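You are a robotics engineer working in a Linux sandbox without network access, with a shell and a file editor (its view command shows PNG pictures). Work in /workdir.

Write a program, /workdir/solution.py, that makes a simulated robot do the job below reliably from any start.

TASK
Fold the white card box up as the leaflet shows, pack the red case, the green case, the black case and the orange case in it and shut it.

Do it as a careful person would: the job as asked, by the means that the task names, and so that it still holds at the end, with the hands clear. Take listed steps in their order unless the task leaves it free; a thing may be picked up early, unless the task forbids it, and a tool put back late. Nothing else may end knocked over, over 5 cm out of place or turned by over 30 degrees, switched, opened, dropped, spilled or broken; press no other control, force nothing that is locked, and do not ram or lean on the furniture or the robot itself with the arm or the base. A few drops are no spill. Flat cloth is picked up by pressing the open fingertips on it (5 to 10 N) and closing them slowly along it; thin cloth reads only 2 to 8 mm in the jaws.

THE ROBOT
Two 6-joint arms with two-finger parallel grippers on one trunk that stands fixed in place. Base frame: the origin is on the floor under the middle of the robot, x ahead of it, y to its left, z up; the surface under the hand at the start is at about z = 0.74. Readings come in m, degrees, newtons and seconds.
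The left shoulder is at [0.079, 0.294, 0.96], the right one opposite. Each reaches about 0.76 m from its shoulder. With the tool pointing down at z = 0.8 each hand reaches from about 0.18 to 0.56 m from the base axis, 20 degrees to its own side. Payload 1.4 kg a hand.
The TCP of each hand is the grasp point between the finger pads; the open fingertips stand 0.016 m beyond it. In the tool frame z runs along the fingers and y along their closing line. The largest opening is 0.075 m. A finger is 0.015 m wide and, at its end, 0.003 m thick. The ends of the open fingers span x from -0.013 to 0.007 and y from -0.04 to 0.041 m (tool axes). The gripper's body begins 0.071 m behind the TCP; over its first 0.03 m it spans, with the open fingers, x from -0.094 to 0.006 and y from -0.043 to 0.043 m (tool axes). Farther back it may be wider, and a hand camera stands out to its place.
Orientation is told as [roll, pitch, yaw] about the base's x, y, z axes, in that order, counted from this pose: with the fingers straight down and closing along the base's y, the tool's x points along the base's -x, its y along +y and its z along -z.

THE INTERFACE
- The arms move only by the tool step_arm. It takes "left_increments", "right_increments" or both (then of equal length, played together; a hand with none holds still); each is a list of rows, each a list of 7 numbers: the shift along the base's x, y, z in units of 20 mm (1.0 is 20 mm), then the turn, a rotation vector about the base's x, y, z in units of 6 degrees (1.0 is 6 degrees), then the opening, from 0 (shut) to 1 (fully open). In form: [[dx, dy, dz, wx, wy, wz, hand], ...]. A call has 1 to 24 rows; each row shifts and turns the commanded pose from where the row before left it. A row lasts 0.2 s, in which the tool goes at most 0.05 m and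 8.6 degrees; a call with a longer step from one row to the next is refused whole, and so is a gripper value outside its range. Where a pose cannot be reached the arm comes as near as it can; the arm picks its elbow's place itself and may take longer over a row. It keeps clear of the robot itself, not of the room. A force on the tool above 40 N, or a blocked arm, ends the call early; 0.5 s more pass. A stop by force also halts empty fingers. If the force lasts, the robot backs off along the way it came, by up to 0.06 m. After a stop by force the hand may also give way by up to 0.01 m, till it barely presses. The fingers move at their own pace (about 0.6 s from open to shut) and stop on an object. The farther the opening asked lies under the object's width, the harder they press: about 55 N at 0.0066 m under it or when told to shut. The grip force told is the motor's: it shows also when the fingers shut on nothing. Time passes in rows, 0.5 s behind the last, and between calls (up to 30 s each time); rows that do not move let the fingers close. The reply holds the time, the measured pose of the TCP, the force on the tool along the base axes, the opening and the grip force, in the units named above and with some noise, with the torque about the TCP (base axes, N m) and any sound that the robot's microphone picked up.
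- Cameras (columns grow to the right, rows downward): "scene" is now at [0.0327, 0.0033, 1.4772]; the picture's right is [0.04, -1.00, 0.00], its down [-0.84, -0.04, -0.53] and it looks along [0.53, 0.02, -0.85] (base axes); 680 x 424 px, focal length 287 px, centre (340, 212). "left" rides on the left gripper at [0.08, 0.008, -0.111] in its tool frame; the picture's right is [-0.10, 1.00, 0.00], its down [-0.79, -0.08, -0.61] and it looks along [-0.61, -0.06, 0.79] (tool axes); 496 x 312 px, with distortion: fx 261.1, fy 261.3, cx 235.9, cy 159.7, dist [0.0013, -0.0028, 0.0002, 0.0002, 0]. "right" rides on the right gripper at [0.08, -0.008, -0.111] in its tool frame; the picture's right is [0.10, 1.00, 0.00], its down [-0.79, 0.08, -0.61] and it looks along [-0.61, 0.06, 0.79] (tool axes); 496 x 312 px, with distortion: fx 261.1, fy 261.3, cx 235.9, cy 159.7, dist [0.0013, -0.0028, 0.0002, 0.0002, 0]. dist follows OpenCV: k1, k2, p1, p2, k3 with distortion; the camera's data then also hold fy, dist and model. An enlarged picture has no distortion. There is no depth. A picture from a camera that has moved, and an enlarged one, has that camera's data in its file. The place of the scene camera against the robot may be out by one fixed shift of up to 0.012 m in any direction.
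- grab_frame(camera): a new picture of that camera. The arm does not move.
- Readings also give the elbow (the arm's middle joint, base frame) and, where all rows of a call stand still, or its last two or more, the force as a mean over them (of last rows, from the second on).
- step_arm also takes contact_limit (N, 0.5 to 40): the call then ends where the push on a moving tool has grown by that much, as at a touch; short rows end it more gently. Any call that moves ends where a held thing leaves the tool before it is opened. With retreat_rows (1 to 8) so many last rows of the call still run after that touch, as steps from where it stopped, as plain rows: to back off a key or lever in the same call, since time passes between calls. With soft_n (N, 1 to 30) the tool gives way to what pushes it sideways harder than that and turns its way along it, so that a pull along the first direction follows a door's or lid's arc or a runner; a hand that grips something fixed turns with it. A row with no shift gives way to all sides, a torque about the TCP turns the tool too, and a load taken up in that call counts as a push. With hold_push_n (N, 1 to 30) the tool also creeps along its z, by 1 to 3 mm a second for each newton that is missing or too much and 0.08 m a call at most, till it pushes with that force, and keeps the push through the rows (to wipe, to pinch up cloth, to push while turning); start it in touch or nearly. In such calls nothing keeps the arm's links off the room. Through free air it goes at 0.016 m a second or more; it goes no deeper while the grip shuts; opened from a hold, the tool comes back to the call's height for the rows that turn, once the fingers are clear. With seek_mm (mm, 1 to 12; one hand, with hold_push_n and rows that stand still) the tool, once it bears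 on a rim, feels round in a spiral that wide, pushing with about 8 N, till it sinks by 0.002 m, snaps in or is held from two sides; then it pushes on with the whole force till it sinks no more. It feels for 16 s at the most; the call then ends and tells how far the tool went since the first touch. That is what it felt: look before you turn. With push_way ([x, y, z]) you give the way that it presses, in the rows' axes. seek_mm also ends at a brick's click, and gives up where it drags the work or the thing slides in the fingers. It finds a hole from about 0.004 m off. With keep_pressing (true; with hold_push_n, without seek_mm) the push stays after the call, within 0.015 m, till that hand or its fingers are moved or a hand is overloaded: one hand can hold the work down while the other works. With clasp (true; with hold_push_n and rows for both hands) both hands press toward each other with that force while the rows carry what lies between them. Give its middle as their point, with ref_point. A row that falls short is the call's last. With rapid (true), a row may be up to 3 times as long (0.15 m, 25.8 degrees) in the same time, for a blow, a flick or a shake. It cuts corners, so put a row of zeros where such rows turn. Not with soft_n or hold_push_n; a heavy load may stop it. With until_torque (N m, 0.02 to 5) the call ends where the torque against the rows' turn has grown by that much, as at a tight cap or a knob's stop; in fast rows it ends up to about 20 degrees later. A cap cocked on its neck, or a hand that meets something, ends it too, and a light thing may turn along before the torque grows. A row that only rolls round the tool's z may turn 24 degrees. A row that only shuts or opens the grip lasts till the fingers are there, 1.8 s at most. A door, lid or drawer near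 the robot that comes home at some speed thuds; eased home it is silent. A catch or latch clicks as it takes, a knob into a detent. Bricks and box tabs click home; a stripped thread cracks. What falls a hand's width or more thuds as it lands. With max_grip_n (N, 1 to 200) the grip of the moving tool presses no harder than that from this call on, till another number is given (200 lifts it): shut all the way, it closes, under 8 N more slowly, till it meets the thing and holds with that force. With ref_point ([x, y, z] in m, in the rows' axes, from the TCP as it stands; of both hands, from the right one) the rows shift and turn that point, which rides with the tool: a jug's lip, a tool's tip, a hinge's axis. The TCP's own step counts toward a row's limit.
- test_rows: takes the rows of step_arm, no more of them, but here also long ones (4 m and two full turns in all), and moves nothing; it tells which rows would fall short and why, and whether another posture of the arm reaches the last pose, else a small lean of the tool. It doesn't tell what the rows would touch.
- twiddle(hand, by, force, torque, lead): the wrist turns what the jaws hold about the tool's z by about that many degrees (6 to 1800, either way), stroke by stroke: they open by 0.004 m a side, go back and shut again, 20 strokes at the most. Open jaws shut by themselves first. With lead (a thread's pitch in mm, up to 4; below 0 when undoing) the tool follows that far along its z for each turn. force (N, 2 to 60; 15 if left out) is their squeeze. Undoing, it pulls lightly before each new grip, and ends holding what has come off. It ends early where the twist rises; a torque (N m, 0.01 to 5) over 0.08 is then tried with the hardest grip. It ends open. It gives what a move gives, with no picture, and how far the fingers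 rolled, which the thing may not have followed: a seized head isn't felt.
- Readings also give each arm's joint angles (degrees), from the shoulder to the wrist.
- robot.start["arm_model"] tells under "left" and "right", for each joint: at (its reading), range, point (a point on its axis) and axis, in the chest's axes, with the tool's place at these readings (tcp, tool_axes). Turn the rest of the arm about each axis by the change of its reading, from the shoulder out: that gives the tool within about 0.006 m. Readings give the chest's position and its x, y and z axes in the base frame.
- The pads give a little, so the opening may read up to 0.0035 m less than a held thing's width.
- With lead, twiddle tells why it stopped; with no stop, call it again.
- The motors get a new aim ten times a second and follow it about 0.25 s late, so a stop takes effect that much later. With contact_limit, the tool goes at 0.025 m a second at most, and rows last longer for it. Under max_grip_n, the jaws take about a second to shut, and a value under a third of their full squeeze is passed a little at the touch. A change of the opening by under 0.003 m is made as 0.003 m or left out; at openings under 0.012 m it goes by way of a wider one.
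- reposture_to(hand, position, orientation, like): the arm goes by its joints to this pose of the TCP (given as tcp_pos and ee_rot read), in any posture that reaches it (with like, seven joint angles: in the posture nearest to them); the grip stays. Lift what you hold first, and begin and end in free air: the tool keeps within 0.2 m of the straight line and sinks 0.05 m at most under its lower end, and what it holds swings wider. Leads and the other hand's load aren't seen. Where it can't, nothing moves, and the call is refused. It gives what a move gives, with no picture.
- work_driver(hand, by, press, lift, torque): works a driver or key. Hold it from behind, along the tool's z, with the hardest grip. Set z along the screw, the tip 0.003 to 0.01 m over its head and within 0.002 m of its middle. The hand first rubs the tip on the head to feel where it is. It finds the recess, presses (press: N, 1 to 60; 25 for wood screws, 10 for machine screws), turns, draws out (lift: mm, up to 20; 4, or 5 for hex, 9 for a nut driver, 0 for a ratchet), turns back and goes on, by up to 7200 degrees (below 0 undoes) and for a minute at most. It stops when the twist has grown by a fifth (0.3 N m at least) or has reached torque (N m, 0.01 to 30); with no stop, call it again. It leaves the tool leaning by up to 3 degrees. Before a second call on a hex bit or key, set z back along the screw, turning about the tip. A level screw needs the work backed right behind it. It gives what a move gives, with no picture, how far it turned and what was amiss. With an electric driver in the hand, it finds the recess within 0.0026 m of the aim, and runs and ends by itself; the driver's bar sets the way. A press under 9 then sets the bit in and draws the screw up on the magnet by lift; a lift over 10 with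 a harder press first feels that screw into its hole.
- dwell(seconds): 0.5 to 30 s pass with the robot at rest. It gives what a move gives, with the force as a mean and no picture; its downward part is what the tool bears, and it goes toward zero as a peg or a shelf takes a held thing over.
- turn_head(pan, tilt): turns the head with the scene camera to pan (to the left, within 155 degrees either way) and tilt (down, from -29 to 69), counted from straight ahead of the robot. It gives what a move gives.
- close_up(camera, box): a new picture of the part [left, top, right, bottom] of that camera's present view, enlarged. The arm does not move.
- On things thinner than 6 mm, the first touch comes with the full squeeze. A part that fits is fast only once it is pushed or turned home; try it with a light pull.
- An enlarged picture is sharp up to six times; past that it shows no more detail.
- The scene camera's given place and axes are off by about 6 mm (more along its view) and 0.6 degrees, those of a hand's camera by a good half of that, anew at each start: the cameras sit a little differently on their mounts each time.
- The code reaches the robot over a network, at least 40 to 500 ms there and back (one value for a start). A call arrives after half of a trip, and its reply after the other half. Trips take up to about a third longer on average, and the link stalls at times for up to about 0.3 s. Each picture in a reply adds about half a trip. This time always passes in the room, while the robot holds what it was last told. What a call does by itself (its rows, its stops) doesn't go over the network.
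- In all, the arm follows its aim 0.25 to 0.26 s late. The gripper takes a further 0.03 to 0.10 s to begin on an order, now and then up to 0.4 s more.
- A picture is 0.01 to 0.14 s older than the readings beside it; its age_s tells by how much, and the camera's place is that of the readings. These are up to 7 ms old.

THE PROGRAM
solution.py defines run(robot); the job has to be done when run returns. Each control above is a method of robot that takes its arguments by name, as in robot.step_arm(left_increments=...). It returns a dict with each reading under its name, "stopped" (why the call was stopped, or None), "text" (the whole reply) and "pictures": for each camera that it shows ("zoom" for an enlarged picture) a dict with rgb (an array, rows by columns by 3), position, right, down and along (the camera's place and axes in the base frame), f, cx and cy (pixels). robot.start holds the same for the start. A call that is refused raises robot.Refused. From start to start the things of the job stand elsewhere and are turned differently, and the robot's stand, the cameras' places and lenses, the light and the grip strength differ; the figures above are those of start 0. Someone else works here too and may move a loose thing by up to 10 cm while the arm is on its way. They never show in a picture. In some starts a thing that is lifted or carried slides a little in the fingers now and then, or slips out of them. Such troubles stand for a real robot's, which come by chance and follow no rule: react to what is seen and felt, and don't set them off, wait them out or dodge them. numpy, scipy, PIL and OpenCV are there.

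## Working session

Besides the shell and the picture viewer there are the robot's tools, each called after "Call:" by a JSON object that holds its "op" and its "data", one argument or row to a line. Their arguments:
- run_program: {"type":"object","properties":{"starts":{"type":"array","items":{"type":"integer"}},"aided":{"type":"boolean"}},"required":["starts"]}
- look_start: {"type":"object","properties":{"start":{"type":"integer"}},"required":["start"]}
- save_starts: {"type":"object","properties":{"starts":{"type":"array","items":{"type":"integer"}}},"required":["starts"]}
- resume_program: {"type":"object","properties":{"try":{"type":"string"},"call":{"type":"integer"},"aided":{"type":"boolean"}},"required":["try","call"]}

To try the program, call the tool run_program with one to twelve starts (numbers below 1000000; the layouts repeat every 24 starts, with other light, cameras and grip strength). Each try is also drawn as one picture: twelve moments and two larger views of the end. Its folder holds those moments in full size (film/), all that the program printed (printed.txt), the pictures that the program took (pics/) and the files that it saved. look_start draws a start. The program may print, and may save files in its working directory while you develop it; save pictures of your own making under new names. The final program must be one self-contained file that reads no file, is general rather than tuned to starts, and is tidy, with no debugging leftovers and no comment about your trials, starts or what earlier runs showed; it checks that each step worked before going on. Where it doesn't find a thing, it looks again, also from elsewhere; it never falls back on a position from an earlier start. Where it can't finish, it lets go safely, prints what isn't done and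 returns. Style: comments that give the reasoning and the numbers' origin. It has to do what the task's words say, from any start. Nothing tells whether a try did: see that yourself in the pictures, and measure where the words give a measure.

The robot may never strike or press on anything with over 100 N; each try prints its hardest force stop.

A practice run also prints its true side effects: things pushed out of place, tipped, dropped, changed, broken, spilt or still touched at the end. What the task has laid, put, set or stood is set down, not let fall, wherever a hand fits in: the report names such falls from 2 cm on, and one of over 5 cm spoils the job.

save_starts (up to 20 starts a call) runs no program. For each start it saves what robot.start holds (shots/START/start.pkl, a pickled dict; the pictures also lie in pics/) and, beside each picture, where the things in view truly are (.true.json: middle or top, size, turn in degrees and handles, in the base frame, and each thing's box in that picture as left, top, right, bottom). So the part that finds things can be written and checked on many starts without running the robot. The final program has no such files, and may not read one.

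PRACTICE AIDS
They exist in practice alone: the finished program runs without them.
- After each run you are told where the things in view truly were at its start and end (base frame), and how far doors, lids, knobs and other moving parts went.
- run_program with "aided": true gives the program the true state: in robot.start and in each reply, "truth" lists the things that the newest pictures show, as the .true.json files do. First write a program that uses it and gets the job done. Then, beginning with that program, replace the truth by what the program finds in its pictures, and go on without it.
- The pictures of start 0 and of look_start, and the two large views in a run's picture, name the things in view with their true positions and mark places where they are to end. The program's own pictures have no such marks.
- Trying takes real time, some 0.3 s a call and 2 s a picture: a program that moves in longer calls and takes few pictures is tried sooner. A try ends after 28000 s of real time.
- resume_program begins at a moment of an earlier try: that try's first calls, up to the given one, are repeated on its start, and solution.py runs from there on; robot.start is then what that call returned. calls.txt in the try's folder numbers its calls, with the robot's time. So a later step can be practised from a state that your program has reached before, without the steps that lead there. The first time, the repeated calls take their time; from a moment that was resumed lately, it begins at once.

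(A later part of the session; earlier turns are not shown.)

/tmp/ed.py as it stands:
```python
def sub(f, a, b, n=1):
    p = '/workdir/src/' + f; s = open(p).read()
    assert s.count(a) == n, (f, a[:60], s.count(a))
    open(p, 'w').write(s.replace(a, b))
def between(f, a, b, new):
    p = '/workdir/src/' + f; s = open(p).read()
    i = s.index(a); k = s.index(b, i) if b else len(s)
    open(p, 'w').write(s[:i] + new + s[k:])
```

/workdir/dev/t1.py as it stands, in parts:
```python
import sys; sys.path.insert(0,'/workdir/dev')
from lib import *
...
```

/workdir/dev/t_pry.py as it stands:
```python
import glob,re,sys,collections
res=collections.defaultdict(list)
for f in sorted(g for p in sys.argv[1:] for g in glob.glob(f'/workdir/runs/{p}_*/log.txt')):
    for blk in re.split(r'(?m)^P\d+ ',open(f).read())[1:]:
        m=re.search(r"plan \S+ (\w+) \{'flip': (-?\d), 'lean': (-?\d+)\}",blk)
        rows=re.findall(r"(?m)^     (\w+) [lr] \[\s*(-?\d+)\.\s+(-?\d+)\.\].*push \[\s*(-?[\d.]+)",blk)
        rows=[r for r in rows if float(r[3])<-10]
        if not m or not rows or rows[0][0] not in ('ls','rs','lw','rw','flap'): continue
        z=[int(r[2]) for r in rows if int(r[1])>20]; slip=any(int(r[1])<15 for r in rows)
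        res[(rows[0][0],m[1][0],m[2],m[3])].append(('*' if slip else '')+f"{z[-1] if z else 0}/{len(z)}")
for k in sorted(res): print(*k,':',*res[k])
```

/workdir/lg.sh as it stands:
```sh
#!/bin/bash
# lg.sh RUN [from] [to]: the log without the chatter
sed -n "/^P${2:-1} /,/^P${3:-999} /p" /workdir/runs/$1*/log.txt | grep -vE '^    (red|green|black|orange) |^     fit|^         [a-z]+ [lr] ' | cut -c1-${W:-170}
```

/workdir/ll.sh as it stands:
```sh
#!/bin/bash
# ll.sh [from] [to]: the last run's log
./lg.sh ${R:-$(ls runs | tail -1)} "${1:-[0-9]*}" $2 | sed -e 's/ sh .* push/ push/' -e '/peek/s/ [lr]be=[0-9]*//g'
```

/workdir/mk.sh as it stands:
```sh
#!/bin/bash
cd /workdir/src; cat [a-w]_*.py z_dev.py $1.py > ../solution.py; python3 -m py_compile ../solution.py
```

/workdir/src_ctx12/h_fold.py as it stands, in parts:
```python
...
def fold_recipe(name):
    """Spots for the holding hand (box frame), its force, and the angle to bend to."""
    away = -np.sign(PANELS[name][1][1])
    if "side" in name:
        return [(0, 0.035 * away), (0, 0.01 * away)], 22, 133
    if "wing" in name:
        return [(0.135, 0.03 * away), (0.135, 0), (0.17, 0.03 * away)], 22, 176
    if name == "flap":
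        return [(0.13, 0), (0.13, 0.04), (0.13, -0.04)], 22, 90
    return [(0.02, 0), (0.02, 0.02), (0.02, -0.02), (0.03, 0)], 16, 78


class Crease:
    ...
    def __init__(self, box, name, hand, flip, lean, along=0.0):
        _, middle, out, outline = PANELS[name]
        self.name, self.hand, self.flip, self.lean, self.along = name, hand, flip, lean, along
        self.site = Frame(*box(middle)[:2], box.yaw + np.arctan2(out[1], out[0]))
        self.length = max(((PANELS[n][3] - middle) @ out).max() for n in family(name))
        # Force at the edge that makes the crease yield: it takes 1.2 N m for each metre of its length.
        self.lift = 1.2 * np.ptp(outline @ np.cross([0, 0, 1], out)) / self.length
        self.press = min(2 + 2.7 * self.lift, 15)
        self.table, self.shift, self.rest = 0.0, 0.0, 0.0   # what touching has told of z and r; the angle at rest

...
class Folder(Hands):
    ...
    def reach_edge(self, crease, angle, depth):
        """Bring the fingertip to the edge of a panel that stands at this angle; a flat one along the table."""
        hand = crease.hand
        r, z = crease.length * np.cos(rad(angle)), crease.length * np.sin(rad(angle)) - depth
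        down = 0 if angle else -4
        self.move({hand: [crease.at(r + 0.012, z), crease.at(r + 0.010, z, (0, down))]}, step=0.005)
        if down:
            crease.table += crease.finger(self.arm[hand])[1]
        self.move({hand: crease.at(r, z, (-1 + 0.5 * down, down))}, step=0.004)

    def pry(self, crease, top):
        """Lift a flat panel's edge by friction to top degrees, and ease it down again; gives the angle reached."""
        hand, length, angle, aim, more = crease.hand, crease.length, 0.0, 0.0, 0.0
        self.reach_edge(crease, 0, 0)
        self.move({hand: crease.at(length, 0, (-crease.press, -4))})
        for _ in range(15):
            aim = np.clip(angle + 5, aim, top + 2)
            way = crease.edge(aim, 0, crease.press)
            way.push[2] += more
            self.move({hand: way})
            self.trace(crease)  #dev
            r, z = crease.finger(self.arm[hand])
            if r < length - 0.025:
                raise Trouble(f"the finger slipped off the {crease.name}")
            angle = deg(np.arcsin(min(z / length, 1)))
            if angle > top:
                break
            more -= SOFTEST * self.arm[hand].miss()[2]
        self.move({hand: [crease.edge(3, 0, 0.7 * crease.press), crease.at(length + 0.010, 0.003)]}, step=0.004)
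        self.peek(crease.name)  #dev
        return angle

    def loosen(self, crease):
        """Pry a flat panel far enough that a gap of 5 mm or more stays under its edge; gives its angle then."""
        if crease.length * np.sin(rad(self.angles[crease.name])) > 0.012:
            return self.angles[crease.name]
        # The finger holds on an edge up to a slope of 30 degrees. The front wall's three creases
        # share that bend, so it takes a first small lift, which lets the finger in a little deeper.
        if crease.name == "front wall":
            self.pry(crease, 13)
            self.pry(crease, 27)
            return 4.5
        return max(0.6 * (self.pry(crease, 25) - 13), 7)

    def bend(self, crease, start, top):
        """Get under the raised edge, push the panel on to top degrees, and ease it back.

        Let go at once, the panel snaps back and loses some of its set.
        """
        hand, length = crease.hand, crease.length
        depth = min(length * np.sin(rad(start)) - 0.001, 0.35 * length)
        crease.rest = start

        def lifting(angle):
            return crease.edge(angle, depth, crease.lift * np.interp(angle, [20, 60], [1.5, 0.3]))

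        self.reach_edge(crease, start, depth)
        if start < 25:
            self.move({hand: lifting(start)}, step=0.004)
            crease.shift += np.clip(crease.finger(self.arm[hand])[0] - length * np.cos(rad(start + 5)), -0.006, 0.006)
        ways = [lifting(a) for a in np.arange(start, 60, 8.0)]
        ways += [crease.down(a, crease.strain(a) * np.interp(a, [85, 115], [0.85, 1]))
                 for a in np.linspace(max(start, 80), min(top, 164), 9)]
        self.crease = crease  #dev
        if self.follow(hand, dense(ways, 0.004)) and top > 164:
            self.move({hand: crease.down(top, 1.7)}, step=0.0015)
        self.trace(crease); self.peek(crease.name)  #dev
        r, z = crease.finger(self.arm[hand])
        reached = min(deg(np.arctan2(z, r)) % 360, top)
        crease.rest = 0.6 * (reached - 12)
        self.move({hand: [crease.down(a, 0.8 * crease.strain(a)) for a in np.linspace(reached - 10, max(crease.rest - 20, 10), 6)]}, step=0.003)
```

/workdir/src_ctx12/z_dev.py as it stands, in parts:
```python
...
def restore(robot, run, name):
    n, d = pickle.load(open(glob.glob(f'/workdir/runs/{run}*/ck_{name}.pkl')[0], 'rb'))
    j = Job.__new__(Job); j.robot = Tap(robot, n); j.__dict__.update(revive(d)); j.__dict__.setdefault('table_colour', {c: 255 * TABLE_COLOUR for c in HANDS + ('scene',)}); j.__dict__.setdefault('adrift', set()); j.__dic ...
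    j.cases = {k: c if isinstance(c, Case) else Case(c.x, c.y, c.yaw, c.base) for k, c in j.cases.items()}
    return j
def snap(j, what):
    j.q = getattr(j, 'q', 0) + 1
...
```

```bash
cd /workdir && for r in 102 103 104 105; do echo == $r; grep -v "check\|plan\|^ s\|fall short" runs/${r}_start5/log.txt | cut -c1-150 | head -14; done; R=100_start5 ./ll.sh 14 17 | grep -v "check\|peek" | cut -c1-120 | head -24
```

```text
== 102
== 103
== 104
     lw l [39.  3.] miss [ 5. -3. -0.] sh 0.0 -0.3 push [-11.6   1.6] gap 46.4
          tool z [-0.14 -0.01 -0.99] F [-12.    1.3  -3.1] holder miss [-3.  1. -2.] [-1.  -0.3 22.7]
           {'bw': -0.1, 'lid': 0.1, 'lw': 5.1}
     lw l [38.  6.] miss [ 5. -3. -0.] sh 0.0 -0.3 push [-11.8   1.2] gap 46.2
          tool z [-0.14 -0.01 -0.99] F [-12.    2.3  -2.1] holder miss [-3.  1. -2.] [-0.4  0.7 23.7]
           {'bw': -0.1, 'lid': 0.1, 'lw': 10.1}
     lw l [38.  8.] miss [ 4. -3. -1.] sh 0.0 -0.3 push [-11.9   0.1] gap 46.2
          tool z [-0.14 -0.01 -0.99] F [-12.4   1.9  -1.6] holder miss [-3.  1. -2.] [ 1.8 -0.6 23.6]
           {'bw': -0.1, 'lid': 0.1, 'lw': 12.5}
     lw l [-83.  62.] miss [-113.   17.   60.] sh 0.0 -0.3 push [-11.9  -0.2] gap 45.1
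          tool z [-0.54  0.04 -0.84] F [ 1.4 -0.2 -1. ] holder miss [-3.  1. -2.] [-0.3 -1.3 23. ]
           {'bw': -0.1, 'lid': 0.1, 'lw': 0.0}
the finger slipped off the left wing
== 105
V 9 0 0 11.8 4 9:0.6 . . 10:0.6 . . 10:0.7 . . 10:0.6
V 4 0 0 11.8 4 9:0.5 . . 10:0.7 . . 11:0.7 . . 11:0.7
V 9 0 0 8 4 9:0.3 . . 11:0.2 . . 11:0.2 . . 11:0.2
V 9 0 0 11.8 10 7:0.3 . . 10:0.1 . . 10:0.2 . . 11:0.3
V 9 0 4 11.8 4 9:0.3 . . 10:0.3 . . 11:0.4 . . 11:0.4
V 9 0 -4 11.8 4 7:0.5 . . 10:0.3 . . 11:0.4 . . 11:0.5
V 9 6 0 11.8 4 8:0.9 . . 10:0.8 . . 10:0.8 . . 10:0.8
V 9 -6 0 11.8 4 8:-0.0 . . 10:-0.3 . . 11:-0.3 . . 12:0.0
V 9 8 4 11.8 4 8:0.4 . . 9:0.7 . . 10:0.6 . . 11:0.5
V 9 8 -4 11.8 4 SLIP
V 9 -8 4 11.8 4 SLIP
V 9 -8 -4 11.8 4 9:0.1 . . 11:0.1 . . 11:0.3 . . 11:0.2
V 15 0 0 11.8 4 11:-0.5 . . 12:-0.5 . . 12:-0.4 . . 12:-0.4
V 9 0 0 11.8 4 6:0.5 . . 10:0.3 . . 11:0.5 . . 11:0.5
P14 call 459 t 694 cpu 37: ['left wing'] 0
  plan 0.0254 left {'flip': 1, 'lean': 0}
     lw l [39.  3.] miss [ 5. -3. -1.] push [-11.6   1.6] gap 46.2
     lw l [38.  5.] miss [ 5. -3. -1.] push [-11.8   1.5] gap 46.0
     lw l [38.  7.] miss [ 5. -3. -1.] push [-11.9   1. ] gap 46.0
     lw l [38.  8.] miss [ 5. -3. -2.] push [-11.9   0.5] gap 46.2
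     lw l [37.  9.] miss [ 4. -3. -2.] push [-11.9   0.6] gap 46.0
     lw l [-86.  67.] miss [-116.   19.   64.] push [-11.8   0.6] gap 45.0
!! Trying again: the finger slipped off the left wing
 s16 (0.3780, 0.0161, 89.2) [0.  1.1 0.2] [0. 0.] fw=90 wt=90 iw=90 ls=90 lfe=90 lbe=90 lw=3/0 rs=90 rfe=90 rbe=90 rw=94
P15 call 489 t 751 cpu 39: ['left wing'] 1
  plan 0.0254 left {'flip': 1, 'lean': 0}
     lw l [39.  2.] miss [ 5. -3. -1.] push [-11.6   1.6] gap 46.4
     lw l [39.  5.] miss [ 5. -3. -0.] push [-11.7   1.6] gap 46.2
     lw l [38.  8.] miss [ 5. -3. -1.] push [-11.9   0.7] gap 46.2
     lw l [38.  9.] miss [ 5. -3. -2.] push [-11.9   0.2] gap 46.2
     lw l [-87.  63.] miss [-116.   16.   60.] push [-11.8  -0.2] gap 45.1
!! Trying again: the finger slipped off the left wing
 s17 (0.3779, 0.0158, 89.2) [-0.1  0.8  0.2] [0. 0.] fw=90 wt=90 iw=90 ls=90 lfe=90 lbe=90 lw=3/0 rs=90 rfe=90 rbe=90 rw
P16 call 517 t 805 cpu 41: ['left wing'] 2
  plan 0.0254 left {'flip': 1, 'lean': 0}
     lw l [39.  3.] miss [ 5. -3.  0.] push [-11.6   1.6] gap 46.2
     lw l [39.  6.] miss [ 5. -3. -0.] push [-11.8   1.2] gap 46.2
     lw l [38.  8.] miss [ 5. -2. -2.] push [-11.9   0.2] gap 46.0grep: runs/102_start5/log.txt: No such file or directory
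grep: runs/103_start5/log.txt: No such file or directory
```

```bash
cd /workdir && sed -n 1,45p src/d_model.py; python3 dev/t_pry.py 100 09[0-9] 08[0-9] | cut -c1-200
```

```text
# ---------------------------------------------------------------- the box's panels
# Each panel: parent, middle of its crease, the way it extends from there, and its outline when
# flat (mm). The creases lie in the middle of the card's thickness.

def mirrored(half):
    return half + [(u, -v) for u, v in half[::-1]]


def box_panels():
    panels = {
        "floor": (None, (0, 0), (1, 0), mirrored([(-61.5, 86.5), (61.5, 86.5)])),
        "front wall": ("floor", (-61.5, 0), (-1, 0), mirrored([(-104.5, 87), (-61.5, 87)])),
        "wall top": ("front wall", (-104.5, 0), (-1, 0), mirrored([(-111.5, 84), (-104.5, 84)])),
        "inner wall": ("wall top", (-111.5, 0), (-1, 0), mirrored([(-151.5, 80.8), (-111.5, 84)])),
        "back wall": ("floor", (61.5, 0), (1, 0), mirrored([(61.5, 86.5), (104.5, 86.5)])),
        "lid": ("back wall", (104.5, 0), (1, 0), mirrored([(104.5, 82.5), (216.5, 82.5)])),
        "flap": ("lid", (216.5, 0), (1, 0), mirrored([(216.5, 77.3), (251.3, 65)]))}
    for name, s in SIDE.items():
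        for part, (parent, crease, out, outline) in {
            "side": ("floor", (0, 86.5), (0, 1), [(-58.5, 86.5), (-58.5, 129.5), (58.5, 129.5), (58.5, 86.5)]),
            "front ear": (name + " side", (-58.5, 108.7), (-1, 0),
                          [(-58.5, 90), (-113, 90), (-113, 117.8), (-93.3, 127.5), (-58.5, 127.5)]),
            "back ear": (name + " side", (58.5, 108.7), (1, 0),
                         [(58.5, 127.5), (89, 127.5), (108.8, 117.6), (108.8, 90), (58.5, 90)]),
            "wing": ("lid", (173, 82.5), (0, 1), [(111.5, 82.5), (116.5, 95.2), (125, 103), (135.5, 109.8),
                                                  (149, 116.6), (197, 116.6), (210.3, 82.5)])}.items():
            flip = np.array([1, s])
            panels[f"{name} {part}"] = (parent, crease * flip, out * flip, outline * flip)
    return {name: (parent, np.r_[crease, 1.5] / 1000, np.r_[out, 0.0], np.c_[outline, np.full(len(outline), 1.5)] / 1000)
            for name, (parent, crease, out, outline) in panels.items()}


PANELS = box_panels()
SIDES = ("left side", "right side")
# Once its tabs are in their slots, the front wall holds these panels square.
LOCKED = dict.fromkeys(SIDES + ("left front ear", "right front ear", "front wall", "wall top", "inner wall"), 90.0)


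def family(name):
    """A panel and all that hang on it."""
    return [name] + [n for child in PANELS if PANELS[child][0] == name for n in family(child)]


flap l 1 0 : 17/9 17/11 17/10 15/10 16/8 16/6 15/9 15/7 17/9 *14/7 16/4 15/7 21/10 *0/0
ls l -1 0 : *0/0 20/12
ls l 1 0 : 12/6 *0/0 19/11 22/9 19/11 20/11 22/7 19/11 18/11 19/11 20/11 22/12
ls r -1 0 : 21/12 *4/2 23/10 21/12
lw l 1 0 : 14/11 14/10 11/15 14/15 *10/7 14/13 15/15 11/15 12/15 14/11 *9/5 *9/4 *8/3 15/10 14/15 13/15 *0/0 *0/0 *0/0 *0/0 *0/0 *0/0 *0/0 14/15
lw r 1 24 : 6/6 3/2
rs l 1 0 : 21/12 22/12 19/12
rs r -1 0 : 13/6 21/13 21/13 *18/13 19/12 20/12 20/12 18/11 18/11 19/12 20/13 19/12
rw l -1 0 : 14/9 16/9 15/8 17/10 15/6 15/8 15/8 15/11 18/10 15/10 16/9 17/12 16/12
```

```bash
cd /workdir && python3 - <<'EOF'
import sys
sys.path.insert(0,'/workdir/dev')
from ed import *
sub('h_fold.py', "return [(0.135, 0.03 * away), (0.135, 0), (0.17, 0.03 * away)], 22, 176", "return [(0.17, 0.03 * away), (0.155, 0.03 * away), (0.135, 0.03 * away), (0.135, 0)], 22, 176")
sub('h_fold.py', '''        self.press = min(2 + 2.7 * self.lift, 15)
''', '''        # Friction on the edge gives half of the press; the holding hand stands 16 N.
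        self.press = min(3.8 * self.lift, 16)
''')
sub('h_fold.py', "down = 0 if angle else -4", "down = 0 if angle else -6")
sub('h_fold.py', "(-crease.press, -4))", "(-crease.press, -6))")
between('h_fold.py', "        # The finger holds on an edge up to a slope", "    def bend(", '''        # A first small lift leaves half a millimetre, which lets the finger in deeper. It then holds
        # up to a slope of 30 degrees. The front wall's three creases share that bend and keep little of it.
        if crease.name == "front wall":
            self.pry(crease, 13)
            self.pry(crease, 27)
            return 4.5
        self.pry(crease, 9)
        return max(0.6 * (self.pry(crease, 25) - 13), 7)

''')
sub('z_dev.py', "    return j\n", "    for a in j.arm.values(): a.__dict__.setdefault('laden', False)\n    return j\n")
EOF
grep -n "\.press\b" src/[i-n]*.py | cut -c1-160; ./mk.sh x0
```

```text
(no output)
```

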